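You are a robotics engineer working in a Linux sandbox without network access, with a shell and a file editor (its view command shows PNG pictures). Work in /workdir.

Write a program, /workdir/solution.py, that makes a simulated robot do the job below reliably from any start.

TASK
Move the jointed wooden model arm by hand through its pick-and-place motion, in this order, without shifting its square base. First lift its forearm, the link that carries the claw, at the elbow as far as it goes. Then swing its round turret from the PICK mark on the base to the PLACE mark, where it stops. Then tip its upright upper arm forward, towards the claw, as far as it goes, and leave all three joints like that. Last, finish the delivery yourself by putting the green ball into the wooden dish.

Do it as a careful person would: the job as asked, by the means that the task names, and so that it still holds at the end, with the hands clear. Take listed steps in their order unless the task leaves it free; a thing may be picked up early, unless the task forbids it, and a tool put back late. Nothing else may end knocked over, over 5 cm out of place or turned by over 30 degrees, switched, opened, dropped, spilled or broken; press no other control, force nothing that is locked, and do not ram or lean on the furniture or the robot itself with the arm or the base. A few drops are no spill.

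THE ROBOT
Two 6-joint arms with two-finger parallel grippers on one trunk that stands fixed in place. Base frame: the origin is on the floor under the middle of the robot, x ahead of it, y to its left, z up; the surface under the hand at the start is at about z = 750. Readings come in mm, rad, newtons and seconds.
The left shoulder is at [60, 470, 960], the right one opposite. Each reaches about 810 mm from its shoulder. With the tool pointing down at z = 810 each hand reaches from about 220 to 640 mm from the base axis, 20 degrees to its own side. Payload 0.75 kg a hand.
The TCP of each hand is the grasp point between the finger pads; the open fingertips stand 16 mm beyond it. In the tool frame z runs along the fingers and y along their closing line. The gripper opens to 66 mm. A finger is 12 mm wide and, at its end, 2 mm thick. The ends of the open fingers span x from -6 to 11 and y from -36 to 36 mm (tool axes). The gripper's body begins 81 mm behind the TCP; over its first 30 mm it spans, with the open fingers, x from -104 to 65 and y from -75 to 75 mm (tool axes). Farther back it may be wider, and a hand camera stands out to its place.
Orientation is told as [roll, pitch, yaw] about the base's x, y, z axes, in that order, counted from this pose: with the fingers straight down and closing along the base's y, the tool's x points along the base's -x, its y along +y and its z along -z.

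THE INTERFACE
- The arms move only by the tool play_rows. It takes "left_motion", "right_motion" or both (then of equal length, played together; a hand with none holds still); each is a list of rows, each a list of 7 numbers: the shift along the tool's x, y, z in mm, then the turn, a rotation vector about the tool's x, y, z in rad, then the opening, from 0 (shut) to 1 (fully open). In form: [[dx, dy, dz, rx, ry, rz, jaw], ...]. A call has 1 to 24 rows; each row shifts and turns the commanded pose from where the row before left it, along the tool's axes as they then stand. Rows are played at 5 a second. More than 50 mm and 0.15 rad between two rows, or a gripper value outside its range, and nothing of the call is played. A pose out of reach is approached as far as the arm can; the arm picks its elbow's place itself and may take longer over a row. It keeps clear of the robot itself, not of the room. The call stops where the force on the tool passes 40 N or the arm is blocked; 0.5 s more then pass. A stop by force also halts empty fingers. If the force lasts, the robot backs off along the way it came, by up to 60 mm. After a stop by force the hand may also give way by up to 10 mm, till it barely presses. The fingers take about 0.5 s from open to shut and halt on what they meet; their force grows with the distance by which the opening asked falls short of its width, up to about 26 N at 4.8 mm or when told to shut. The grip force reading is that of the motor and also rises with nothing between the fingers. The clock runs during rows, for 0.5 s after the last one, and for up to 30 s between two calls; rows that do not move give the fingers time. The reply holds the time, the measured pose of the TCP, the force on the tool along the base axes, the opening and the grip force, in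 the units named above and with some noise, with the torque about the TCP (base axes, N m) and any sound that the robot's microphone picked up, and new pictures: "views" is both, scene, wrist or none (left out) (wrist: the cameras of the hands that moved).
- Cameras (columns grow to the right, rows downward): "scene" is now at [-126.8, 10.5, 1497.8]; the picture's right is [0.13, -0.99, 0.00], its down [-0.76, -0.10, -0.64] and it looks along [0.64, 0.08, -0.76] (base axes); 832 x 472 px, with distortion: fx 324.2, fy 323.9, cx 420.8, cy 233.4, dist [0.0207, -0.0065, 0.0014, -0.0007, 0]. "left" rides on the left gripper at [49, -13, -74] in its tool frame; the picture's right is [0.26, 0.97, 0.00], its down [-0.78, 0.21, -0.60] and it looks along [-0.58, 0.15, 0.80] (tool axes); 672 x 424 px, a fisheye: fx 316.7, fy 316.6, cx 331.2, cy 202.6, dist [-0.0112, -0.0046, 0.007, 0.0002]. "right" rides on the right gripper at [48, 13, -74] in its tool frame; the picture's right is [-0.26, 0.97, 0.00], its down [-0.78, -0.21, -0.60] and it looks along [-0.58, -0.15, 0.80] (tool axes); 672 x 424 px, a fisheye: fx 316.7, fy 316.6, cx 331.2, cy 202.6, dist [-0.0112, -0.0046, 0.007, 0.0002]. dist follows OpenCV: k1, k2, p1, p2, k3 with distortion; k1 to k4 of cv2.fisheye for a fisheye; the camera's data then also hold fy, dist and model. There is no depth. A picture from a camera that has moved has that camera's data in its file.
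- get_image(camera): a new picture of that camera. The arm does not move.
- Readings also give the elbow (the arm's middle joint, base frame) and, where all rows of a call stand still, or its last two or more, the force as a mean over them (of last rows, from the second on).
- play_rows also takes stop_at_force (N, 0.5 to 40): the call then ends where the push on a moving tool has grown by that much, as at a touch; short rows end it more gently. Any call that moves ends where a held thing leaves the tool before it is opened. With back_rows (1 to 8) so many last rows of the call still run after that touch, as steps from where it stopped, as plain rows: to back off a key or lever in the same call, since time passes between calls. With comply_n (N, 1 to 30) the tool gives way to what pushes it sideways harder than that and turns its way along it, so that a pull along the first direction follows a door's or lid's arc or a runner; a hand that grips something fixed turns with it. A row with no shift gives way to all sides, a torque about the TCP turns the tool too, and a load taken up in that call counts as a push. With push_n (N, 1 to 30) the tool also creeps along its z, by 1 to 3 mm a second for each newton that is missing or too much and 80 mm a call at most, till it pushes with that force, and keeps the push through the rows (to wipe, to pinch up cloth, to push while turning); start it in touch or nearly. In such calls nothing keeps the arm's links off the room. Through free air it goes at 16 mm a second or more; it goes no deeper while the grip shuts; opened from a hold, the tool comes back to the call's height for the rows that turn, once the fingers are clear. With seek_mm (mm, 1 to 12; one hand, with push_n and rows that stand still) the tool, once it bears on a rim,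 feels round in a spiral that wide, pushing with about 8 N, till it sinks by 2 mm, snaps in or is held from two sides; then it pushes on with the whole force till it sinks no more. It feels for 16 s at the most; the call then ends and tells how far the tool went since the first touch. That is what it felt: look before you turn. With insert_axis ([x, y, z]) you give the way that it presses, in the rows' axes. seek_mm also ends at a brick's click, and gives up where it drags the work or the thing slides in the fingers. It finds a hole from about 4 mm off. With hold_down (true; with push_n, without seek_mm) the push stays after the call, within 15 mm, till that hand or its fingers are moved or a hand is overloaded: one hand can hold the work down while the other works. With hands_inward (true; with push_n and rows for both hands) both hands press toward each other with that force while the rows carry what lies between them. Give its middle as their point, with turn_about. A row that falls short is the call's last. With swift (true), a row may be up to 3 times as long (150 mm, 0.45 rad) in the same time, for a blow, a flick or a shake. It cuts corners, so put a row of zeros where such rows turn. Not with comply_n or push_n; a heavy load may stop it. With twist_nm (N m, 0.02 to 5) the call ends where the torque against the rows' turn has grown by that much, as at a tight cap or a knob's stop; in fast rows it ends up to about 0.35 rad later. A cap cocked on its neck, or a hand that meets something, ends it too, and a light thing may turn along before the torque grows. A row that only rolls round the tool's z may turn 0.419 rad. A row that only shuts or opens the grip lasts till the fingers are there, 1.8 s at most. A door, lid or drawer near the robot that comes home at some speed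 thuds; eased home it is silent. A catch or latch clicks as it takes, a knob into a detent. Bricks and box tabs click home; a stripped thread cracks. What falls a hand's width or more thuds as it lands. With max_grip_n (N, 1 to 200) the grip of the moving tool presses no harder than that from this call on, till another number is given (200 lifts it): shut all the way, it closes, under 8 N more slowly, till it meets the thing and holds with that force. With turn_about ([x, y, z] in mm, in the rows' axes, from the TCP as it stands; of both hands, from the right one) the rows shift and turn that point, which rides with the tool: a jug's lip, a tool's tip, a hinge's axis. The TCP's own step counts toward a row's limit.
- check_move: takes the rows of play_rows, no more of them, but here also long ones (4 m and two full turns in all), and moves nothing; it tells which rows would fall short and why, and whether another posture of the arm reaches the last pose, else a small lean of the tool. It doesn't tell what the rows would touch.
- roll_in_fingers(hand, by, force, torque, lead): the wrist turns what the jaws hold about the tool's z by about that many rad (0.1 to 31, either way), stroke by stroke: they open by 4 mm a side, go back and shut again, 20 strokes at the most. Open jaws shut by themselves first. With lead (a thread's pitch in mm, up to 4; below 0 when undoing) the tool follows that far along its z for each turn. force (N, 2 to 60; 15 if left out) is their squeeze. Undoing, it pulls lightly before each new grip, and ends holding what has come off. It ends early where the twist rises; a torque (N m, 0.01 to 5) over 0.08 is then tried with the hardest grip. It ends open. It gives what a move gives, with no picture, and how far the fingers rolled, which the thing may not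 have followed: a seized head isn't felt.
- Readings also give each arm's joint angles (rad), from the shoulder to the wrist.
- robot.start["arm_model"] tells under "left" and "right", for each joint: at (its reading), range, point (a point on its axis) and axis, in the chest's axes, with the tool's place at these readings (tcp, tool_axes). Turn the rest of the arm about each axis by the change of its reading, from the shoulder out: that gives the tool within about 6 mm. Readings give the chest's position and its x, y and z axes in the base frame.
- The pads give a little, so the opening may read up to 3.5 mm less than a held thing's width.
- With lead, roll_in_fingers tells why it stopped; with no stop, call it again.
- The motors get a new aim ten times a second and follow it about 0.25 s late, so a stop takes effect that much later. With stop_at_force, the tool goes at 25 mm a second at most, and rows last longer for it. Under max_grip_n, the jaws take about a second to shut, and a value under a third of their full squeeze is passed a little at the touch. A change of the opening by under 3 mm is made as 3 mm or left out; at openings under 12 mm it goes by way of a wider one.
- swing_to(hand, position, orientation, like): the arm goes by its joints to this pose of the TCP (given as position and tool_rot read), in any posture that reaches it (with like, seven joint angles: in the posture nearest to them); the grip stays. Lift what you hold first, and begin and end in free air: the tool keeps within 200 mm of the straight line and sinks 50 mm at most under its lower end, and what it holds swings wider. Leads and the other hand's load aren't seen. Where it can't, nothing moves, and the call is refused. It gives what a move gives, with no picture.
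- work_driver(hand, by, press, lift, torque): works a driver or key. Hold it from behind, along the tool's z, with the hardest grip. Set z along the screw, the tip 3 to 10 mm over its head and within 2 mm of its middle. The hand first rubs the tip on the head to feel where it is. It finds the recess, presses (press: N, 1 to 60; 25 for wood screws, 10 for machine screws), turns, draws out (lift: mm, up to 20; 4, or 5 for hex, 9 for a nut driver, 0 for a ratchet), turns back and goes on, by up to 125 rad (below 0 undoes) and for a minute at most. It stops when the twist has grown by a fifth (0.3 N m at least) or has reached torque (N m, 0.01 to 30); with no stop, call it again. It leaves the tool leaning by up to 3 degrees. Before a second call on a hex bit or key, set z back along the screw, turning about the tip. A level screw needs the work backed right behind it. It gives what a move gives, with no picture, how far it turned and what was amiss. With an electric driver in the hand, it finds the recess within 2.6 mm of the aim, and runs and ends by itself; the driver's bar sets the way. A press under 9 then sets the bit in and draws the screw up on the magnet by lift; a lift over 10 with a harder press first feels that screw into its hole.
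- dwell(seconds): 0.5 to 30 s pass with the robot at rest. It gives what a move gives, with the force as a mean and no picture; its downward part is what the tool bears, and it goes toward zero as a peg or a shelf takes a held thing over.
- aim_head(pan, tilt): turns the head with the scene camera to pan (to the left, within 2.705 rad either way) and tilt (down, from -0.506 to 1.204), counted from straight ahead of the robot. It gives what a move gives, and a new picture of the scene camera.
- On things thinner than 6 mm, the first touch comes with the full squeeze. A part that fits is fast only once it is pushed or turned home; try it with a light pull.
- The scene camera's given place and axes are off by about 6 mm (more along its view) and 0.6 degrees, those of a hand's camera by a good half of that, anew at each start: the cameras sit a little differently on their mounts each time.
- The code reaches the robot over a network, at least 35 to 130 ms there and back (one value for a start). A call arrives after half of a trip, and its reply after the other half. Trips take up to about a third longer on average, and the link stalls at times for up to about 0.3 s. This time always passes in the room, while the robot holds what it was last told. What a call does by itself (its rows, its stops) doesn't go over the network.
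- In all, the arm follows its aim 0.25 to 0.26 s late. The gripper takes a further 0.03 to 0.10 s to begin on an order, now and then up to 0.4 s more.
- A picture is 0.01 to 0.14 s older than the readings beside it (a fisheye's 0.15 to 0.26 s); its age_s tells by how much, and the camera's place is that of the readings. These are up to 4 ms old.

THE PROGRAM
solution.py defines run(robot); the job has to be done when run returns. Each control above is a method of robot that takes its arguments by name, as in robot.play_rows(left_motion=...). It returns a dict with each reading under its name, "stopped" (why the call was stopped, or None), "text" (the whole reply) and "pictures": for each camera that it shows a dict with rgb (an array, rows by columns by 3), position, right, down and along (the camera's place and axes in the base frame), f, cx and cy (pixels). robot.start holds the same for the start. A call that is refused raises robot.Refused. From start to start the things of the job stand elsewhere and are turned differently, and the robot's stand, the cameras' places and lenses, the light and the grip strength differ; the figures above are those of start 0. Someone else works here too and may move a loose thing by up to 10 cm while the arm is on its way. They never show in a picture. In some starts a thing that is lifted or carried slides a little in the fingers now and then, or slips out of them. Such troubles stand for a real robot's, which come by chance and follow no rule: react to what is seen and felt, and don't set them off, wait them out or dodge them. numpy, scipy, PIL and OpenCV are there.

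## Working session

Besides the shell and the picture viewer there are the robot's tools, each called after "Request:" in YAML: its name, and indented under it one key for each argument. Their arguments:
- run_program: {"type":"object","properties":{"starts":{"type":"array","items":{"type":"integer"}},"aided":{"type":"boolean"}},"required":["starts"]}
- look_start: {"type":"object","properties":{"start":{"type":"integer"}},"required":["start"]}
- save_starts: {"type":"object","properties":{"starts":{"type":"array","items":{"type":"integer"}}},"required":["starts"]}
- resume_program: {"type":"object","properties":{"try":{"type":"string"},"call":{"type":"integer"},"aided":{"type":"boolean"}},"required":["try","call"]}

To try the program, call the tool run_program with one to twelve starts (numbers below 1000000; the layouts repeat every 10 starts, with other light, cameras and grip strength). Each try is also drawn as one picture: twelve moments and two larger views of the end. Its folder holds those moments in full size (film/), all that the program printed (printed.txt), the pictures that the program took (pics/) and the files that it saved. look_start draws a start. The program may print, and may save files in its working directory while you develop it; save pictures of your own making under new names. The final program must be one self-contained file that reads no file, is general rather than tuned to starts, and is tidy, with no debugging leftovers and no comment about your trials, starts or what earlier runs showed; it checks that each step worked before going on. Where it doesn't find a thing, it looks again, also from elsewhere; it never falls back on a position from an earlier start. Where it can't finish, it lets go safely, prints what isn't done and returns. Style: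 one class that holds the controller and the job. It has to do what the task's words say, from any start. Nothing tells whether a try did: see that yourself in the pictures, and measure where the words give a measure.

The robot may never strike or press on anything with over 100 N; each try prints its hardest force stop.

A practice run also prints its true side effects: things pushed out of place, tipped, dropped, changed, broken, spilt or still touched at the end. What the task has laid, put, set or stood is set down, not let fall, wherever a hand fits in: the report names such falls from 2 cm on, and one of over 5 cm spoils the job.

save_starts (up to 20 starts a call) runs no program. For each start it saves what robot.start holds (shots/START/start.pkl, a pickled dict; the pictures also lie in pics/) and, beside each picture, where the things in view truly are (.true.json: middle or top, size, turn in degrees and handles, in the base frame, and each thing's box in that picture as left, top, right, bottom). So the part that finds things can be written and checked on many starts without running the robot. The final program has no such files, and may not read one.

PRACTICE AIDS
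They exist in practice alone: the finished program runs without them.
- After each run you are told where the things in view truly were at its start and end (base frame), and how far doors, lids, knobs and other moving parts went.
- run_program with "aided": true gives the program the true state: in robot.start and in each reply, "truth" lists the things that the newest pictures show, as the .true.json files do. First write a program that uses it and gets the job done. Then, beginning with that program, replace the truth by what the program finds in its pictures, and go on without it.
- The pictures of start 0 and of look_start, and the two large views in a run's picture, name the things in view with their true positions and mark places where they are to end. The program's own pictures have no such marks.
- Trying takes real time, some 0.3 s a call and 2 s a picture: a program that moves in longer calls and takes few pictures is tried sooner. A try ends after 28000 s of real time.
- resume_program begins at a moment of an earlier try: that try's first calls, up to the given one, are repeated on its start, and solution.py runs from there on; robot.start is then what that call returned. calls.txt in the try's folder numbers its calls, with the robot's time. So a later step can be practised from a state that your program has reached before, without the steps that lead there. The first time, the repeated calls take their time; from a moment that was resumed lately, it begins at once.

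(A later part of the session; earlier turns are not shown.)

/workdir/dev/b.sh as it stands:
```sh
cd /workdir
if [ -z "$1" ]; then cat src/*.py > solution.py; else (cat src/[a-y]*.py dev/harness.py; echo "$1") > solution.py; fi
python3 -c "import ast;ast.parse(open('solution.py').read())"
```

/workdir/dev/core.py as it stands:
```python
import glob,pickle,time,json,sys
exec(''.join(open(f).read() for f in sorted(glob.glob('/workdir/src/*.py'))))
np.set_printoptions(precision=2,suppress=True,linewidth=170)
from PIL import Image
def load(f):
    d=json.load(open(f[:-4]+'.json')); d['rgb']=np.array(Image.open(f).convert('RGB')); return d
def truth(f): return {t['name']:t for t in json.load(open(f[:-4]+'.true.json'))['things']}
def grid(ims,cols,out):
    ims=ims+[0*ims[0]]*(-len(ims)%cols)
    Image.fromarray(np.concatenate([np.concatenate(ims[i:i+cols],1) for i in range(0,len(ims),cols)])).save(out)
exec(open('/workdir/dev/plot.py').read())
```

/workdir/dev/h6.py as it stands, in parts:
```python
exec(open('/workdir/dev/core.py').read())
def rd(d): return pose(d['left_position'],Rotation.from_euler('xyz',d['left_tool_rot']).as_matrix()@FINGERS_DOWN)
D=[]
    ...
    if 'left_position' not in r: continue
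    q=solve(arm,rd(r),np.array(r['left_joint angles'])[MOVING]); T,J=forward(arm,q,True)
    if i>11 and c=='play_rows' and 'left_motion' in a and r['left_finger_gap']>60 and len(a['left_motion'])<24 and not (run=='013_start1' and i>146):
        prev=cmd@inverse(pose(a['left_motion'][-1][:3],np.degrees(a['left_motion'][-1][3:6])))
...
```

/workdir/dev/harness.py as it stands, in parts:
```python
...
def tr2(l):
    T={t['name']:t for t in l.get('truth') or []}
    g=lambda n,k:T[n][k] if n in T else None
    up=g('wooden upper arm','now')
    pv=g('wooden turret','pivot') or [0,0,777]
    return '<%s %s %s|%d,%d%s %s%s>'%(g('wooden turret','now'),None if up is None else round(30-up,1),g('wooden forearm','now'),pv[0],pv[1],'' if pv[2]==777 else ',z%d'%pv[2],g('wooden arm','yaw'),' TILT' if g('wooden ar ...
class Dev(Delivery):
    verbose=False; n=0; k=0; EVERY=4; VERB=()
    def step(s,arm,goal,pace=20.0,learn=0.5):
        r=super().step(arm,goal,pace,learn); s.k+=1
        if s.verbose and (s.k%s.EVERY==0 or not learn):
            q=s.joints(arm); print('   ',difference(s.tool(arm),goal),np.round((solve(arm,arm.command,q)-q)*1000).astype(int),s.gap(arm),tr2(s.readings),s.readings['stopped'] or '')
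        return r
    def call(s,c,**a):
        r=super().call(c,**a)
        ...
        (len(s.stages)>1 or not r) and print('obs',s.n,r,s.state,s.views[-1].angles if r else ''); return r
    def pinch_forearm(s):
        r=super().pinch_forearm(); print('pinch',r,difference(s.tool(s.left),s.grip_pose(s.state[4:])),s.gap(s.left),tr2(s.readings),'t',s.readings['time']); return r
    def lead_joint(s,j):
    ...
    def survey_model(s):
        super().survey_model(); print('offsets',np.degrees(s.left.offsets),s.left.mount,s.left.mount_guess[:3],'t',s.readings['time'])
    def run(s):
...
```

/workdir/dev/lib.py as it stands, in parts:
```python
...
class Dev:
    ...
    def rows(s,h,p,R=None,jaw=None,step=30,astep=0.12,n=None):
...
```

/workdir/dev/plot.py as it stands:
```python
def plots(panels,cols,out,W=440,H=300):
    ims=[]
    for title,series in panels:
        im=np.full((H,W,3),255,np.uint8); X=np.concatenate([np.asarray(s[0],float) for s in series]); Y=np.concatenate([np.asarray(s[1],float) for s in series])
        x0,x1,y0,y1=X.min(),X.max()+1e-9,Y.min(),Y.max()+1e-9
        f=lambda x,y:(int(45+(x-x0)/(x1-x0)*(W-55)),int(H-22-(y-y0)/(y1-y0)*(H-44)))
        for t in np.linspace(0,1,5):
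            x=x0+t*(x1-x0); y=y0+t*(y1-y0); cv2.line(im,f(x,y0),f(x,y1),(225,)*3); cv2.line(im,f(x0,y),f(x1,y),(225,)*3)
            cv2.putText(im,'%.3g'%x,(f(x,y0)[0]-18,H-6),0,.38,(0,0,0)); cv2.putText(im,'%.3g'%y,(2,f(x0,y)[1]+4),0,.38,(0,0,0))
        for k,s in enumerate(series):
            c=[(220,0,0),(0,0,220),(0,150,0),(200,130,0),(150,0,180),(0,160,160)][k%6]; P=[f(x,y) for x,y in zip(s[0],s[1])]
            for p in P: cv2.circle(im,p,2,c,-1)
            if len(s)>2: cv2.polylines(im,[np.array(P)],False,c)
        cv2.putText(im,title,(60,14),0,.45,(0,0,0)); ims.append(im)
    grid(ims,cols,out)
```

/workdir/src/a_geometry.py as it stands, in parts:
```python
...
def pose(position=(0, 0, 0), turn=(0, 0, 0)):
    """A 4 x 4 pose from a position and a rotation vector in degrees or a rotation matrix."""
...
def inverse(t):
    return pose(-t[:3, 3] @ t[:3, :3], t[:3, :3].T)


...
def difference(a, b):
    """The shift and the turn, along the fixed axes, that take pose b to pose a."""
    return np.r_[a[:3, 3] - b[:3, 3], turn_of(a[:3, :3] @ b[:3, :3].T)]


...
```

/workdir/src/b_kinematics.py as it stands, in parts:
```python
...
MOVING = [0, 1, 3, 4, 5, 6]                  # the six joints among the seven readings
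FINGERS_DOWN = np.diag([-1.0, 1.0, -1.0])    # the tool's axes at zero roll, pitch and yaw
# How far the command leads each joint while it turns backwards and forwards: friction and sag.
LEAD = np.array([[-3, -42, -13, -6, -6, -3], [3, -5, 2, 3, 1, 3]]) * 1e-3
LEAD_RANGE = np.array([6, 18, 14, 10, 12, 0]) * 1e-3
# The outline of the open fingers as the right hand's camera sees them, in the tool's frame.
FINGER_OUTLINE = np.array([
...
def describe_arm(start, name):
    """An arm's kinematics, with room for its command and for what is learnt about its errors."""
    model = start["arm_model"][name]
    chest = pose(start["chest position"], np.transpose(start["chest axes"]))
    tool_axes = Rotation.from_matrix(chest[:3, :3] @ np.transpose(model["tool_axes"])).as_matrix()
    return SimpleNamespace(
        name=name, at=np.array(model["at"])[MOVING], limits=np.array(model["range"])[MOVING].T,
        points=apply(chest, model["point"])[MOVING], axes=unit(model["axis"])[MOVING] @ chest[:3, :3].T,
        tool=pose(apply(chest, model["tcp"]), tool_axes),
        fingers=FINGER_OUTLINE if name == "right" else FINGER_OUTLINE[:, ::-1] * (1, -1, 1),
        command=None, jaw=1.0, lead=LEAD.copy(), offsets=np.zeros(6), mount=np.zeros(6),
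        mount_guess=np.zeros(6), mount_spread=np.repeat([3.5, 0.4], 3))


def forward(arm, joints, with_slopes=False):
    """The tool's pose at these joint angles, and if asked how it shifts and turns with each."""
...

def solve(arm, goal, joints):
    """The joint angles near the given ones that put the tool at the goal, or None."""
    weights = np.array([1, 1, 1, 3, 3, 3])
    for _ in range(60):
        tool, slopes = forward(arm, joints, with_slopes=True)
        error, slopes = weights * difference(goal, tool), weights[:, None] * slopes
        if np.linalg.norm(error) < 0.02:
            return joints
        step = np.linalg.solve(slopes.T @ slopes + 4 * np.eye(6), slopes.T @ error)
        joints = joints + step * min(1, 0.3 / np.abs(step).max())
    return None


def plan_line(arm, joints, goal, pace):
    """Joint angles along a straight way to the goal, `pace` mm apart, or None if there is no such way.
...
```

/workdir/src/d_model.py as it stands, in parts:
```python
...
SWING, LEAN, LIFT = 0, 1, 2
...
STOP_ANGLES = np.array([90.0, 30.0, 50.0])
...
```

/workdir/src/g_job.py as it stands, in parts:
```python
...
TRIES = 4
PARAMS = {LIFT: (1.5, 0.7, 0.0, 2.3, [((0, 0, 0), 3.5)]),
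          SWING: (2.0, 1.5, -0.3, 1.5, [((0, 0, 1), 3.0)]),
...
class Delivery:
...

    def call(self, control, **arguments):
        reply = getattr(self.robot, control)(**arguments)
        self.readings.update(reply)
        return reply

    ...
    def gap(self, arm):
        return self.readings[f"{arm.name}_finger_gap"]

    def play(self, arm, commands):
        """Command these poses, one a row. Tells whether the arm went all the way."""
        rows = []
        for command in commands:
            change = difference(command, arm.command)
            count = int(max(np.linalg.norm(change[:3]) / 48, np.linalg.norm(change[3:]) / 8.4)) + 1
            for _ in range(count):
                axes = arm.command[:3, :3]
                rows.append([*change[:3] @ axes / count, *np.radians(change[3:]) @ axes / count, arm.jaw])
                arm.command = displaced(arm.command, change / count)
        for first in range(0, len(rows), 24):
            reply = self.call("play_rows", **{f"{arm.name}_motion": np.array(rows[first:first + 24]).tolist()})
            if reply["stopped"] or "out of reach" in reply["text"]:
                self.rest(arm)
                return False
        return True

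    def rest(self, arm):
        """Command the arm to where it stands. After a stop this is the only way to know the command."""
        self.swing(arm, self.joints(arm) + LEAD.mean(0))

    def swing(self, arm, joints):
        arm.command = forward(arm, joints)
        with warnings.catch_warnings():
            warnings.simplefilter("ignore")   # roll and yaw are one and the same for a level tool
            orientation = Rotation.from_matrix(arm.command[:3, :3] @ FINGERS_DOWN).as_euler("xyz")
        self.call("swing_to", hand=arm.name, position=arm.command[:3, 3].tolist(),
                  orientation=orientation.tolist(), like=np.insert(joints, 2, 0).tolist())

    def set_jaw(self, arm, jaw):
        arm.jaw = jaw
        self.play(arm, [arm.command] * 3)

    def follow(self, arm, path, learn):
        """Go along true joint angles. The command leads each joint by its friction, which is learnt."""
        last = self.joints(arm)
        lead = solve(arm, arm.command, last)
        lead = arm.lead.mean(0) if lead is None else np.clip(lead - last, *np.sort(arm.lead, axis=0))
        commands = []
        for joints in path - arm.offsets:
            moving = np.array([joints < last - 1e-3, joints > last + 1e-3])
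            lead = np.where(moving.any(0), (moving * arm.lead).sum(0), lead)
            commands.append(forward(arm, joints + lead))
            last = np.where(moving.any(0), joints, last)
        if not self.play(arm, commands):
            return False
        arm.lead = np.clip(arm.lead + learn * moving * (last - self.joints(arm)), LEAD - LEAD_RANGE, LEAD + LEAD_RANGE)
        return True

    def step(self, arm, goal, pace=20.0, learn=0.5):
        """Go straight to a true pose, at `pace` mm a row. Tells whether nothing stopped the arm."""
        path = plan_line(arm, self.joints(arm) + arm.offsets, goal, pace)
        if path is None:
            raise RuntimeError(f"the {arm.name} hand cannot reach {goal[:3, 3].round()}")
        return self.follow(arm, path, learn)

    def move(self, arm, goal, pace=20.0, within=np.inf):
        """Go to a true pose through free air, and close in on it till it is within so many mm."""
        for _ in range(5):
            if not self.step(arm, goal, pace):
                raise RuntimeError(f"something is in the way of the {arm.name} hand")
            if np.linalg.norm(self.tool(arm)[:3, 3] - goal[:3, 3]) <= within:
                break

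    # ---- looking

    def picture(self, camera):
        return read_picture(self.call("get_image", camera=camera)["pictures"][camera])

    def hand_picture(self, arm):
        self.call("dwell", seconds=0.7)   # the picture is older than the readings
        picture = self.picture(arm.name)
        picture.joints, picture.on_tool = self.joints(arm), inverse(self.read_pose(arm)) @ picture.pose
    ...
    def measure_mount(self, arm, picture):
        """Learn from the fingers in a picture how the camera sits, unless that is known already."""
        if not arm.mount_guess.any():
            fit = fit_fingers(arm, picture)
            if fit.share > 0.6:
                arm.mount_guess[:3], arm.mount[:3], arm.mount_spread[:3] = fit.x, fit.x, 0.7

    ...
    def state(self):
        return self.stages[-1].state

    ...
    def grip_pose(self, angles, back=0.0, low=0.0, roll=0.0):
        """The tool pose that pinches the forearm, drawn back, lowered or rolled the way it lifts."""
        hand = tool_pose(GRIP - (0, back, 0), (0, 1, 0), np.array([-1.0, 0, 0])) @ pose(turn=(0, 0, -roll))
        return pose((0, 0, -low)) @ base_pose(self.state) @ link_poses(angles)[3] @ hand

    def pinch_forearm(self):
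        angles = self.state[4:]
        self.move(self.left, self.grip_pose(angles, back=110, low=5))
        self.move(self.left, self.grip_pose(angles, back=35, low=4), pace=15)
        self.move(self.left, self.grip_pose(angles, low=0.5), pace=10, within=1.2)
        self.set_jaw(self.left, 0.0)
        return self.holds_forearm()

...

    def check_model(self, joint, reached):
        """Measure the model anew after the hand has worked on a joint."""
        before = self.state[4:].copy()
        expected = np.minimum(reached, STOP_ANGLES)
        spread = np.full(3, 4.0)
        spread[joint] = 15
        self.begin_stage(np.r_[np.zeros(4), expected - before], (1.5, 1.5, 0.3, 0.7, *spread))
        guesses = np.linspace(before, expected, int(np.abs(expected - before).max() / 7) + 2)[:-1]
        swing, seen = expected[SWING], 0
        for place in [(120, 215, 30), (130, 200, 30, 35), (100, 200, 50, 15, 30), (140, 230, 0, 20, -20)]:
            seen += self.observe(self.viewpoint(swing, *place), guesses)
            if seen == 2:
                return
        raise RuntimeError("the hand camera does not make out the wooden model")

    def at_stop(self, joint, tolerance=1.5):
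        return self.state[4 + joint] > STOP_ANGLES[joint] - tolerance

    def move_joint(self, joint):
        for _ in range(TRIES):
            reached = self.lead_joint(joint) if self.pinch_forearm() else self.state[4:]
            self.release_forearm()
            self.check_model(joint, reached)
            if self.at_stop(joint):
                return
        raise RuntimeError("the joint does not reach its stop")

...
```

View /workdir/view/m.png

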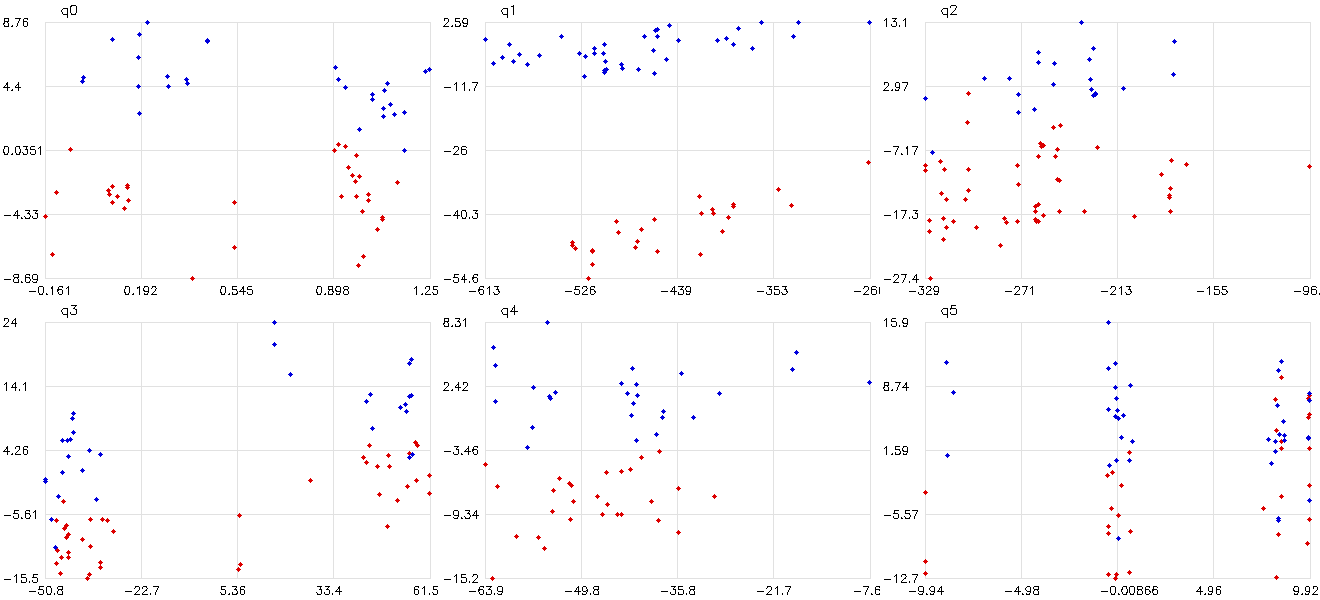

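```bash
cd /workdir && cp -r src /workdir/dev/src_v1 && python3 - <<'E'
import re
p='src/b_kinematics.py'; s=open(p).read()
s=s.replace('''# How far the command leads each joint while it turns backwards and forwards: friction and sag.
LEAD = np.array([[-3, -42, -13, -6, -6, -3], [3, -5, 2, 3, 1, 3]]) * 1e-3
LEAD_RANGE = np.array([6, 18, 14, 10, 12, 0]) * 1e-3
''','''# Friction and sag: how far the command leads each joint while it turns backwards and forwards,
# how that grows with each mm of the gripper's lever about the joint, and how far it may differ.
LEAD = np.array([[-3.5, -12, -7.5, -6, -4.5, -4], [4, 8, 12, 6.5, 3.5, 4]]) * 1e-3
LEAD_PER_LEVER = np.array([[0, 70, 22, 110, 80, 0], [0, 24, 35, 110, 40, 0]]) * 1e-6
LEAD_RANGE = np.array([6, 14, 12, 8, 8, 0]) * 1e-3
JOINT_STIFFNESS = 170e3                      # N mm for each rad
''')
s=s.replace("lead=LEAD.copy()","lead=np.zeros((2, 6))")
s=s.replace('''def solve(arm''','''def leads(arm, joints, press=0.0):
    """The leads that turn the joints backwards and forwards while the tool presses down with so many N."""
    tool, slopes = forward(arm, joints, with_slopes=True)
    levers = slopes[2] + np.cross(np.radians(slopes[3:].T), -130 * tool[:3, 2])[:, 2]
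    return LEAD + LEAD_PER_LEVER * levers + arm.lead - press * slopes[2] / JOINT_STIFFNESS


def solve(arm''')
open(p,'w').write(s)
p='src/g_job.py'; s=open(p).read()
s=s.replace('''        self.swing(arm, self.joints(arm) + LEAD.mean(0))
''','''        joints = self.joints(arm)
        self.swing(arm, joints + leads(arm, joints).mean(0))
''')
a=s.index('    def follow('); b=s.index('    def step(')
s=s[:a]+'''    def follow(self, arm, path, learn=0.0, press=0.0):
        """Go along true joint angles. The command leads each joint by its friction, which may be learnt."""
        last = self.joints(arm)
        edges, commanded = leads(arm, last, press), solve(arm, arm.command, last)
        share = 0.5 if commanded is None else np.clip((commanded - last - edges[0]) / (edges[1] - edges[0]), 0, 1)
        commands = []
        for joints in path - arm.offsets:
            moving = np.array([joints < last - 1e-3, joints > last + 1e-3])
            share, edges = np.where(moving.any(0), moving[1], share), leads(arm, joints, press)
            commands.append(forward(arm, joints + edges[0] + share * (edges[1] - edges[0])))
            last = np.where(moving.any(0), joints, last)
        if not self.play(arm, commands):
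            return False
        arm.lead = np.clip(arm.lead + learn * moving * (last - self.joints(arm)), -LEAD_RANGE, LEAD_RANGE)
        return True

'''+s[b:]
a=s.index('    def pinch_forearm('); b=s.index('    def check_model(')
s=s[:a]+'''    def pinch_forearm(self, force=200):
        angles = self.state[4:]
        self.move(self.left, self.grip_pose(angles, back=110, low=-6))
        self.move(self.left, self.grip_pose(angles, back=35, low=-4), pace=15)
        self.move(self.left, self.grip_pose(angles), pace=10, within=1.0)
        self.set_jaw(self.left, 0.0, force)
        return self.holds_forearm()

    def holds_forearm(self):
        return 10 < self.gap(self.left) < 22

    def guide(self, hold, start, end, pace, roll, press):
        """Lead the pinched forearm from one set of the model's angles to another."""
        path = [self.joints(self.left) + self.left.offsets]
        for angles in np.linspace(start, end, int(np.abs(end - start).max() / pace) + 2):
            path.append(solve(self.left, self.grip_pose(angles, roll=roll) @ hold, path[-1]))
            if path[-1] is None:
                raise RuntimeError("the left hand cannot follow the joint")
        return self.follow(self.left, np.array(path[1:]), press=press)

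    def lead_joint(self, joint):
        """Lead the pinched forearm along one joint's arc to its stop. Returns the angles reached."""
        start = self.state[4:].copy()
        hold = inverse(self.grip_pose(start)) @ self.tool(self.left)
        hold[1, 3] = 0
        for goal, pace, roll, press in PARAMS[joint][1]:
            end = np.where(np.isnan(goal), start, STOP_ANGLES + goal)
            self.guide(hold, start, end, pace, roll, press)
            start = end
        return end

    def release_forearm(self):
        joints = self.joints(self.left)
        self.play(self.left, [forward(self.left, joints + leads(self.left, joints).mean(0))])
        self.set_jaw(self.left, 1.0)
        self.move(self.left, self.tool(self.left) @ pose((0, 0, -110)), pace=15)

'''+s[b:]
s=s.replace("if self.pinch_forearm() else","if self.pinch_forearm(PARAMS[joint][0]) else")
a=s.index('PARAMS = {'); b=s.index('GRIP = ')
s=s[:a]+'''_ = np.nan
PARAMS = {LIFT: (200, [((_, _, 1.2), 1.5, 3.8, 0.5)]),
          SWING: (1.5, [((4, _, _), 2.0, 0.0, 0.0)]),
          LEAN: (200, [((_, 0.5, _), 1.0, 0.0, 2.5), ((_, 0.5, 1.0), 0.5, 3.0, 1.0)])}
'''+s[b:]
s=s.replace('''    def play(self, arm, commands):''','''    def play(self, arm, commands, **options):''')
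s=s.replace('''            reply = self.call("play_rows", **{f"{arm.name}_motion": np.array(rows[first:first + 24]).tolist()})''','''            options[f"{arm.name}_motion"] = np.array(rows[first:first + 24]).tolist()
            reply = self.call("play_rows", **options)''')
s=s.replace('''    def set_jaw(self, arm, jaw):
        arm.jaw = jaw
        self.play(arm, [arm.command] * 3)''','''    def set_jaw(self, arm, jaw, force=200):
        arm.jaw = jaw
        self.play(arm, [arm.command] * 3, max_grip_n=force)''')
s=s.replace("def at_stop(self, joint, tolerance=1.5):","def at_stop(self, joint, tolerance=2.0):")
s=s.replace("arm.mount_spread[:3] = fit.x, fit.x, 0.7","arm.mount_spread[:3] = fit.x, fit.x, (2.0, 0.7, 0.7)")
open(p,'w').write(s)

p='dev/harness.py'; s=open(p).read()
a=s.index('    def step('); b=s.index('    def call(')
s=s[:a]+'''    CH=8
    def play(s,arm,commands,**o):
        if not s.verbose: return super().play(arm,commands,**o)
        for i in range(0,len(commands),s.CH):
            r=super().play(arm,commands[i:i+s.CH],**o); q=s.joints(arm); goal=forward(arm,s.path[min(i+s.CH,len(commands))-1])
            print('   ',difference(s.tool(arm),goal),np.round((solve(arm,goal,q)-arm.offsets-q)*1000).astype(int),s.gap(arm),s.readings[arm.name+'_grasp_force'],tr2(s.readings),s.readings['stopped'] or '')
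            if not r: return r
        return True
    def follow(s,arm,path,*a,**k):
        s.path=path; return super().follow(arm,path,*a,**k)
'''+s[b:]
s=s.replace("def pinch_forearm(s):\n        r=super().pinch_forearm()","def pinch_forearm(s,*a):\n        r=super().pinch_forearm(*a)")
s=s.replace("s.left.mount_guess[:3],'t'","s.left.mount_guess[:3],'lead',np.round(s.left.lead*1000).astype(int).tolist(),'t'")
open(p,'w').write(s)
E
sh dev/b.sh "Dev.VERB=(0,1,2)
def run(robot): Dev(robot).run()"
```

```text
(no output)
```

Request:
run_program:
  starts: [1,6]
  aided: true

```text
start 1: the program ran to its end; ended at 179 s after 95 calls; force stops 0; side effects: none; picture: runs/016_start1/film.png
truly, at the start (base frame, mm): wooden forearm middle [593.0, -4.0, 946.0], turned to 21.9 degrees (shut 0.0, open 50.0); wooden turret middle [590.0, 113.0, 791.0], turned to 0.0 degrees (shut 0.0, open 90.0); wooden upper arm middle [590.0, 105.0, 884.0], turned to 25.0 degrees (shut 0.0, open 25.0); green ball middle [545.0, -239.0, 766.0], turned 172.0 degrees; wooden dish top [340.0, -179.0, 754.0], turned -176.0 degrees; upper wing nut middle [573.0, 100.0, 939.0], turned to -0.0 degrees (shut 0.0, open -180.0); blue claw tab middle [575.0, -47.0, 952.0], turned to -6.0 degrees (shut -6.0, open 16.0); wooden dish middle [340.0, -179.0, 765.0], turned -176.0 degrees; lower wing nut middle [567.0, 110.0, 830.0], turned to 0.0 degrees (shut 0.0, open -180.0); lamp shade middle [576.0, -304.0, 1127.0], turned to -0.0 degrees (shut 0.0, open -35.0); wooden arm middle [590.0, 110.0, 762.0], turned -90.0 degrees; green ball seat middle [550.0, -130.0, 752.0], turned -90.0 degrees
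truly, at the end (base frame, mm): wooden forearm middle [430.0, 111.0, 937.0], turned to 50.0 degrees (shut 0.0, open 50.0); wooden turret middle [592.0, 111.0, 791.0], turned to 90.0 degrees (shut 0.0, open 90.0); wooden upper arm middle [561.0, 112.0, 877.0], turned to 0.0 degrees (shut 0.0, open 25.0); green ball middle [545.0, -239.0, 766.0], turned 172.0 degrees; wooden dish top [340.0, -179.0, 754.0], turned -176.0 degrees; upper wing nut middle [534.0, 129.0, 925.0], turned to -0.0 degrees (shut 0.0, open -180.0); blue claw tab middle [387.0, 130.0, 945.0], turned to -6.0 degrees (shut -6.0, open 16.0); lower wing nut middle [589.0, 135.0, 830.0], turned to -0.0 degrees (shut 0.0, open -180.0); kitchen scale tare button middle [599.0, 338.0, 769.0], slid to -0.0 (shut 0.0, open 2.0); wooden arm middle [589.0, 112.0, 762.0], turned -91.0 degrees; pencil middle [710.0, 270.0, 754.0], turned -10.0 degrees; kitchen scale middle [680.0, 400.0, 759.0], turned -85.0 degrees; lamp shade middle [576.0, -304.0, 1127.0], turned to -0.0 degrees (shut 0.0, open -35.0); wooden dish middle [340.0, -179.0, 765.0], turned -176.0 degrees; yellow ball middle [650.0, -130.0, 770.0], turned -90.0 degrees; green ball seat middle [550.0, -130.0, 752.0], turned -90.0 degrees
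truly, parts that move: wooden forearm turns from 0 (shut) to 50 (open) degrees: 21.9 at the start, 21.9 to 50 on the way, 50 at the end; wooden turret turns from 0 (shut) to 90 (open) degrees: 0 at the start, 0 to 90 on the way, 90 at the end; wooden upper arm turns from 0 (shut) to 25 (open) degrees: 25 at the start, -0 to 25 on the way, 0 at the end; upper wing nut turns from 0 (shut) to -180 (open) degrees: -0 at the start, -0 to -0 on the way, -0 at the end; blue claw tab turns from -6 (shut) to 16 (open) degrees: -6 at the start, -6 to -6 on the way, -6 at the end; lower wing nut turns from 0 (shut) to -180 (open) degrees: 0 at the start, 0 to 0 on the way, -0 at the end; lamp shade turns from 0 (shut) to -35 (open) degrees: -0 at the start, -0 to -0 on the way, -0 at the end; kitchen scale tare button slides from 0 (shut) to 2 (open) mm: -0 at the start, -0 to -0 on the way, -0 at the end
offsets [-0.3  0.  -0.4  1.1  0.4  1.3] [ 4.5 -1.4 -3.7 -0.3 -0.  -0.1] [ 1.2 -1.5 -3.5] lead [[0, 2, 0, 0, 0, 0], [0, 0, 1, 5, -2, 0]] t 54.5
pinch True [ 0.2 -1.   1.1 -0.1 -0.3 -0.2] 14.0 <0.0 5.1 22.3|590,110 -90.0> t 67.7
    [ 0.3  0.4  1.4  1.2 -0.2 -0. ] [ 1  2 -2  4  0 19] 14.0 29.1 <0.1 5.0 33.1|590,110 -90.0> 
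    [ 0.3  0.4  1.2  1.7 -0.2  0.2] [ 0  0  3  0  3 32] 14.0 28.5 <0.1 5.0 44.6|590,110 -90.0> 
    [-0.4 -1.3 -1.5  2.8 -0.4 -0.3] [-1 -5 -1 14  1 37] 14.4 28.7 <0.6 5.0 50.0|590,110 -90.0> 
led 2 <0.6 5.0 50.0|590,110 -90.0>
released <0.9 5.0 50.0|590,110 -90.0>
obs 10 True [589.3 108.7 750.1 -90.1   0.2   4.9  49.5] [ 0.7  5.  49.7]
obs 11 True [589.5 108.7 750.  -90.    0.4   4.8  49.3] [-0.9  3.8 47.4]
pinch True [ 0.5  0.4 -0.2 -0.4  0.3  0.3] 14.4 <0.8 5.1 49.9|590,110 -90.0> t 113.5
    [-0.4 -0.3 -1.7  0.1  0.   0. ] [-1 -3  0  0  3  0] 14.8 3.0 <14.9 5.2 48.8|590,110 -90.0> 
    [-0.1 -0.4 -1.8  0.5  0.1  0. ] [-1 -2  1 -5 -4 11] 14.8 2.9 <30.5 5.2 48.8|590,110 -90.0> 
    [ 0.2 -0.1 -1.9  0.3 -0.1 -0.1] [ 0 -4  1  2  1  3] 14.8 2.9 <46.3 5.2 48.8|590,110 -90.0> 
    [ 1.3 -0.6 -0.3 -0.  -0.4 -0.2] [ 2 -7  8  6  5  1] 14.4 2.7 <61.5 5.1 49.8|590,110 -90.0> 
    [ 1.1 -0.3 -0.2  0.1 -0.5  0.2] [ 0 -2  3 -3 -2  9] 14.4 2.7 <77.7 5.1 49.9|590,110 -90.0> 
    [ 0.8 -1.9  1.2 -0.3 -0.5  0.3] [-4 -1  3 -8 -5  9] 14.8 2.9 <90.0 5.1 49.8|590,110,z778 -90.0 TILT> 
led 0 <90.0 5.1 49.8|590,110,z778 -90.0 TILT>
released <89.6 5.3 49.9|589,112 -91.0>
obs 12 True [587.7 111.2 750.1 -90.8  89.8   5.3  50. ] [91.   5.5 50.4]
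obs 13 True [587.3 110.2 749.7 -90.9  89.7   5.1  49.7] [87.9  4.4 47.2]
pinch True [ 1.2 -0.6 -0.2 -0.1 -0.1  0.1] 13.7 <89.6 5.3 49.5|589,112 -91.0> t 154.3
    [ 0.8  0.4 -0.7 -0.2 -0.5  0.1] [ 1 -3  0 -5  2 13] 13.7 29.6 <89.7 11.7 48.4|589,112 -91.0> 
    [ 0.6  0.9 -1.  -0.1 -0.5  0.1] [ 2 -3 -1 -3  3 12] 13.7 28.9 <90.0 19.6 48.4|589,112 -91.0> 
    [ 0.7  0.7 -1.4 -0.3 -0.7  0.3] [ 1 -5 -2 -8  4 20] 13.7 29.0 <89.8 27.5 48.3|589,112 -91.0> 
    [ 1.5  0.6 -1.1 -0.4 -0.7  0.3] [ 2 -7  2 -7  5 19] 13.7 28.8 <89.8 30.0 47.7|589,112 -91.0> 
    [ 1.5  1.1  0.3 -0.  -2.2  0.3] [ 3  1  0 -3 -2 39] 14.0 29.2 <90.0 30.0 50.0|589,112 -91.0> 
led 1 <90.0 30.0 50.0|589,112 -91.0>
released <90.0 30.0 50.0|589,112 -91.0>
obs 14 True [587.3 111.2 749.6 -90.9  91.6  29.4  50.5] [92.6 28.7 50.6]
obs 15 True [587.1 110.5 749.1 -90.9  89.5  30.4  50.2] [88.7 32.6 51. ]

start 6: the program ran to its end; ended at 174 s after 95 calls; force stops 0; side effects: none; picture: runs/016_start6/film.png
truly, at the start (base frame, mm): wooden forearm middle [493.0, 96.0, 946.0], turned to 21.9 degrees (shut 0.0, open 50.0); wooden turret middle [490.0, 213.0, 791.0], turned to 0.0 degrees (shut 0.0, open 90.0); wooden upper arm middle [490.0, 205.0, 884.0], turned to 25.0 degrees (shut 0.0, open 25.0); green ball middle [453.0, 35.0, 766.0], turned 103.0 degrees; wooden dish top [332.0, -77.0, 754.0], turned -70.0 degrees; blue claw tab middle [475.0, 52.0, 952.0], turned to -6.0 degrees (shut -6.0, open 16.0); upper wing nut middle [473.0, 200.0, 939.0], turned to -0.0 degrees (shut 0.0, open -180.0); lamp shade middle [476.0, -204.0, 1127.0], turned to -0.0 degrees (shut 0.0, open -35.0); lower wing nut middle [467.0, 210.0, 830.0], turned to 0.0 degrees (shut 0.0, open -180.0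); wooden dish middle [332.0, -77.0, 765.0], turned -70.0 degrees; green ball seat middle [450.0, -30.0, 752.0], turned -90.0 degrees; lamp arm middle [643.0, -109.0, 1189.0], turned to -0.0 degrees (shut 0.0, open 30.0); wooden arm middle [490.0, 210.0, 762.0], turned -90.0 degrees; yellow ball middle [550.0, -30.0, 770.0], turned -90.0 degrees; yellow ball seat middle [550.0, -30.0, 752.0], turned -70.0 degrees; kitchen scale tare button middle [499.0, 438.0, 769.0], slid to -0.0 (shut 0.0, open 2.0)
truly, at the end (base frame, mm): wooden forearm middle [329.0, 214.0, 937.0], turned to 49.2 degrees (shut 0.0, open 50.0); wooden turret middle [489.0, 211.0, 791.0], turned to 89.8 degrees (shut 0.0, open 90.0); wooden upper arm middle [459.0, 213.0, 878.0], turned to 0.5 degrees (shut 0.0, open 25.0); green ball middle [453.0, 35.0, 766.0], turned 103.0 degrees; wooden dish top [332.0, -77.0, 754.0], turned -70.0 degrees; upper wing nut middle [433.0, 230.0, 925.0], turned to -0.0 degrees (shut 0.0, open -180.0); blue claw tab middle [286.0, 234.0, 945.0], turned to -6.0 degrees (shut -6.0, open 16.0); lower wing nut middle [487.0, 235.0, 830.0], turned to -0.0 degrees (shut 0.0, open -180.0); lamp shade middle [476.0, -204.0, 1127.0], turned to -0.0 degrees (shut 0.0, open -35.0); kitchen scale tare button middle [499.0, 438.0, 769.0], slid to -0.0 (shut 0.0, open 2.0); wooden arm middle [486.0, 212.0, 762.0], turned -92.0 degrees; pencil middle [610.0, 370.0, 754.0], turned -10.0 degrees; kitchen scale middle [580.0, 500.0, 759.0], turned -85.0 degrees; wooden dish middle [332.0, -77.0, 765.0], turned -70.0 degrees; yellow ball middle [550.0, -30.0, 770.0], turned -90.0 degrees; cross screwdriver middle [800.0, 190.0, 765.0], turned -90.0 degrees
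truly, parts that move: wooden forearm turns from 0 (shut) to 50 (open) degrees: 21.9 at the start, 21.9 to 50 on the way, 49.2 at the end; wooden turret turns from 0 (shut) to 90 (open) degrees: 0 at the start, 0 to 90 on the way, 89.8 at the end; wooden upper arm turns from 0 (shut) to 25 (open) degrees: 25 at the start, 0.5 to 25 on the way, 0.5 at the end; blue claw tab turns from -6 (shut) to 16 (open) degrees: -6 at the start, -6 to -6 on the way, -6 at the end; upper wing nut turns from 0 (shut) to -180 (open) degrees: -0 at the start, -0 to -0 on the way, -0 at the end; lamp shade turns from 0 (shut) to -35 (open) degrees: -0 at the start, -0 to -0 on the way, -0 at the end; lower wing nut turns from 0 (shut) to -180 (open) degrees: 0 at the start, 0 to 0 on the way, -0 at the end; lamp arm turns from 0 (shut) to 30 (open) degrees: -0 at the start, -0 to -0 on the way, -0 at the end
offsets [-0.9 -0.1 -0.5  2.5  1.8 -2.2] [-1.3 -0.8 -1.1 -0.5  0.1 -0.1] [-3.2 -1.8 -1.2] lead [[-3, 2, 3, -1, 3, 0], [2, -1, 4, 5, 0, 0]] t 52.9
pinch True [ 1.  -0.3  0.1  0.1 -0.  -0.1] 14.0 <-0.0 5.1 22.4|490,210 -90.0> t 62.0
    [-1.1 -0.1 -0.3  2.1 -0.2 -0.1] [-2 -1 -3  3  5 31] 14.0 33.0 <0.6 5.0 32.4|490,210 -90.0> 
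    [-1.6  0.   0.2  1.5 -0.2 -0.1] [-3  2 -5  3  5 22] 14.0 33.4 <0.8 5.0 44.6|490,210 -90.0> 
    [-1.8 -1.5 -2.1  3.2 -0.2 -0.3] [-4 -5 -4  6  5 47] 14.0 33.0 <0.9 5.0 50.0|490,210 -90.0> 
led 2 <0.9 5.0 50.0|490,210 -90.0>
released <1.0 5.0 50.0|490,210 -90.0>
obs 10 True [488.5 209.9 750.4 -90.1   0.6   5.1  49.6] [ 1.   4.9 49.6]
obs 11 True [488.3 209.6 750.  -89.9   0.4   5.   49.2] [-1.1  4.2 47.4]
pinch True [ 0.3 -1.6  4.9 -0.9 -0.5 -0. ] 18.4 <1.0 5.0 50.0|490,210 -90.0> t 108.9
    [-0.6 -1.1 -0.3  0.3 -0.   0. ] [-3 -2  2 -4  1  7] 14.6 3.8 <13.4 5.1 49.6|490,210 -90.0> 
    [ 0.2 -0.9 -0.4  0.1  0.1 -0.2] [ 1 -2  2  4 -3 -2] 14.8 3.0 <29.2 5.1 49.7|490,210 -90.0> 
    [-0.3 -0.1 -0.5 -0.  -0.4 -0.1] [ 0 -4 -1  0 11  5] 14.8 2.8 <46.3 5.0 49.7|490,210 -90.0> 
    [ 0.8 -0.5  0.1 -0.  -0.3 -0.2] [ 2 -4  5  5  3  2] 14.8 2.8 <61.1 5.0 50.0|490,210 -90.0> 
    [ 0.8  0.3  0.1 -0.  -0.1  0.1] [ 1 -1  2  0  0  1] 14.8 3.4 <78.0 5.0 50.0|490,210 -90.0> 
    [ 1.2 -1.2  1.5 -0.2 -0.2  0.1] [-3  0  4 -6 -1  0] 15.0 3.4 <90.0 5.1 49.9|490,211,z778 -90.0 TILT> 
led 0 <90.0 5.1 49.9|490,211,z778 -90.0 TILT>
released <89.6 5.3 50.0|488,213 -92.0>
obs 12 True [485.5 213.1 750.  -91.2  89.8   5.2  50.1] [90.7  5.4 50.4]
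obs 13 True [485.4 212.  749.4 -91.1  89.7   4.9  49.8] [89.3  4.7 48.7]
pinch True [ 0.4 -0.  -0.3  0.1 -0.4 -0.2] 14.0 <89.7 5.2 49.6|488,213 -92.0> t 149.6
    [ 0.6  0.9 -0.4 -0.1 -0.2  0.1] [ 3 -2  0 -1  2  7] 14.0 32.5 <90.0 11.6 48.6|488,213 -92.0> 
    [ 0.1  1.1 -0.7 -0.6 -0.5  0.3] [ 3 -6 -4 -8  9 20] 14.0 33.0 <89.8 19.2 48.2|486,212 -92.0> 
    [ 0.9  1.5 -0.7 -0.2 -0.7  0.5] [ 5 -3 -4 -6  3 20] 14.0 33.0 <89.9 26.7 47.6|486,212 -92.0> 
    [ 1.4  1.8 -0.2 -0.2 -0.5  0.6] [ 5 -1 -4 -7  2 14] 14.0 33.0 <89.9 29.5 47.6|486,212 -92.0> 
    [ 1.4  1.3  0.3 -0.1 -2.4 -0. ] [ 5 -1  4  5  2 39] 14.2 33.0 <89.7 29.5 49.1|486,212 -92.0> 
led 1 <89.7 29.5 49.1|486,212 -92.0>
released <89.8 29.5 49.2|486,212 -92.0>
obs 14 True [484.4 212.6 749.4 -91.9  91.2  29.   49.6] [92.3 29.6 50.7]
obs 15 True [484.2 211.7 748.7 -91.8  89.3  29.9  49.5] [88.6 31.8 50. ]
```

```bash
cd /workdir && cat > dev/h7.py <<'E'
exec(open('/workdir/dev/core.py').read())
def rd(d): return pose(d['left_position'],Rotation.from_euler('xyz',d['left_tool_rot']).as_matrix()@FINGERS_DOWN)
src=open('/workdir/dev/harness.py').read(); exec(src[src.index('def tr2'):src.index('class Dev')])
arm,log=pickle.load(open(f'runs/{sys.argv[1]}/log.pkl','rb')); last=None
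a0,a1=float(sys.argv[2]),float(sys.argv[3])
I=lambda v:np.round(v*1000).astype(int).tolist()
for i,(c,a,r,cmd) in enumerate(log):
    if 'left_position' not in r: continue
    q=solve(arm,rd(r),np.array(r['left_joint angles'])[MOVING])
    if a0<=r['time']<=a1: print(i,c[:5],len(a.get('left_motion',[])),r['time'],np.round(forward(arm,q+arm.offsets)[:3,3],1).tolist(),'dq',I(q-last),'lag',I(solve(arm,cmd,q)-q),r['left_finger_gap'],tr2(r))
    last=q
E
python3 dev/h7.py 016_start6 98 130
```

```text
54 play_ 6 98.5 [460.3, 128.6, 994.6] dq [-186, 75, -140, -126, 133, -25] lag [-4, -1, -19, -8, 7, -5] 66.0 <1.0 5.0 50.0|490,210 -90.0>
55 play_ 4 99.9 [493.8, 127.2, 990.6] dq [-70, 49, -78, -51, 66, -3] lag [-5, 3, -22, -6, 3, -7] 66.0 <1.0 5.0 50.0|490,210 -90.0>
56 play_ 1 100.6 [494.5, 128.1, 988.2] dq [-2, 5, 0, 1, -1, -2] lag [-3, 1, -23, 7, -5, -5] 66.0 <1.0 5.0 50.0|490,210 -90.0>
57 play_ 1 101.4 [494.0, 127.6, 986.6] dq [3, 3, -3, 9, -1, -1] lag [3, -2, -20, -1, -4, -4] 66.0 <1.0 5.0 50.0|490,210 -90.0>
58 play_ 1 102.2 [492.0, 127.0, 986.7] dq [3, -3, 7, -5, -3, -1] lag [-1, -43, -4, -10, -2, -3] 66.0 <1.0 5.0 50.0|490,210 -90.0>
59 play_ 1 102.9 [493.4, 126.6, 989.7] dq [-2, -2, -6, -3, 2, 3] lag [-7, -41, -21, -8, 5, 2] 66.0 <1.0 5.0 50.0|490,210 -90.0>
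60 play_ 3 108.9 [494.3, 125.5, 993.4] dq [0, -2, -7, -1, 0, 5] lag [-6, -38, -14, -8, 5, -3] 18.4 <1.0 5.0 50.0|490,210 -90.0>
61 play_ 8 111.1 [472.9, 123.7, 990.4] dq [-37, -101, 203, -301, 107, 213] lag [-9, -42, 1, -11, 5, 11] 14.6 <13.4 5.1 49.6|490,210 -90.0>
62 play_ 8 113.2 [451.1, 131.3, 990.3] dq [-108, -102, 186, -463, 70, 300] lag [-5, -40, 2, -1, 1, 2] 14.8 <29.2 5.1 49.7|490,210 -90.0>
63 play_ 8 115.5 [430.9, 145.4, 990.2] dq [-167, -58, 111, -537, -34, 306] lag [-6, -41, -2, -3, 5, 9] 14.8 <46.3 5.0 49.7|490,210 -90.0>
64 play_ 8 117.7 [416.7, 163.2, 990.9] dq [-202, -5, 1, -541, -109, 279] lag [-4, -1, -15, 4, -2, 6] 14.8 <61.1 5.0 50.0|490,210 -90.0>
65 play_ 8 119.8 [407.0, 185.7, 990.9] dq [-175, 50, -91, -441, -181, 200] lag [-4, 2, -18, 1, -5, 5] 14.8 <78.0 5.0 50.0|490,210 -90.0>
66 play_ 8 122.0 [403.9, 207.8, 992.4] dq [-109, 95, -178, -325, -215, 138] lag [-9, 3, -16, -5, -6, 4] 15.0 <90.0 5.1 49.9|490,211,z778 -90.0 TILT>
67 play_ 1 123.2 [403.4, 207.8, 992.1] dq [0, 1, -1, -4, -2, -1] lag [-1, -17, -8, 13, 2, 1] 15.2 <89.6 5.0 50.0|488,213 -92.0>
68 play_ 3 124.8 [404.6, 208.4, 992.6] dq [-2, 0, 1, 6, 1, -2] lag [1, -17, -9, 8, 1, 3] 66.0 <89.6 5.3 50.0|488,213 -92.0>
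69 play_ 8 127.0 [412.8, 319.9, 989.6] dq [-307, 20, -22, -231, -199, -2] lag [-2, -3, -16, 3, -5, 5] 66.0 <89.6 5.3 50.0|488,213 -92.0>
```

```bash
cd /workdir && python3 - <<'E'
p='src/g_job.py'; s=open(p).read()
a=s.index('    def step('); b=s.index('    # ---- looking')
s=s[:a]+'''    def move(self, arm, goal, pace=20.0, learn=0.5):
        """Go straight to a true pose through free air, at `pace` mm a row."""
        path = plan_line(arm, self.joints(arm) + arm.offsets, goal, pace)
        if path is None:
            raise RuntimeError(f"the {arm.name} hand cannot reach {goal[:3, 3].round()}")
        if not self.follow(arm, path, learn if len(path) > 2 else 0.0):
            raise RuntimeError(f"something is in the way of the {arm.name} hand")

    def approach(self, arm, before, goal, within):
        """Come to a pose from a given one, and do so anew with what is learnt till it is met closely."""
        for _ in range(3):
            self.move(arm, before, pace=15)
            self.move(arm, goal, pace=8, learn=0.8)
            if np.linalg.norm(self.tool(arm)[:3, 3] - goal[:3, 3]) <= within:
                break

'''+s[b:]
s=s.replace('''        self.move(self.left, self.grip_pose(angles, back=35, low=-4), pace=15)
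        self.move(self.left, self.grip_pose(angles), pace=10, within=1.0)
''','''        self.approach(self.left, self.grip_pose(angles, back=35, low=-4), self.grip_pose(angles, low=0.3), 2.0)
        self.set_jaw(self.left, 0.45, rows=1)
''')
s=s.replace('''    def set_jaw(self, arm, jaw, force=200):
        arm.jaw = jaw
        self.play(arm, [arm.command] * 3, max_grip_n=force)''','''    def set_jaw(self, arm, jaw, force=200, rows=2):
        arm.jaw = jaw
        self.play(arm, [arm.command] * rows, max_grip_n=force)''')
s=s.replace("SWING: (1.5, [((4, _, _)","SWING: (1.5, [((1.8, _, _)")
s=s.replace("[((_, 0.5, _), 1.0, 0.0, 2.5), ((_, 0.5, 1.0), 0.5, 3.0, 1.0)]","[((_, 0.8, _), 1.0, 0.0, 2.0), ((_, 0.8, 1.0), 0.5, 3.0, 1.0)]")
open(p,'w').write(s)
E
sh dev/b.sh "Dev.VERB=(0,1,2); Dev.CH=24
def run(robot): Dev(robot).run()"
```

```text
(no output)
```

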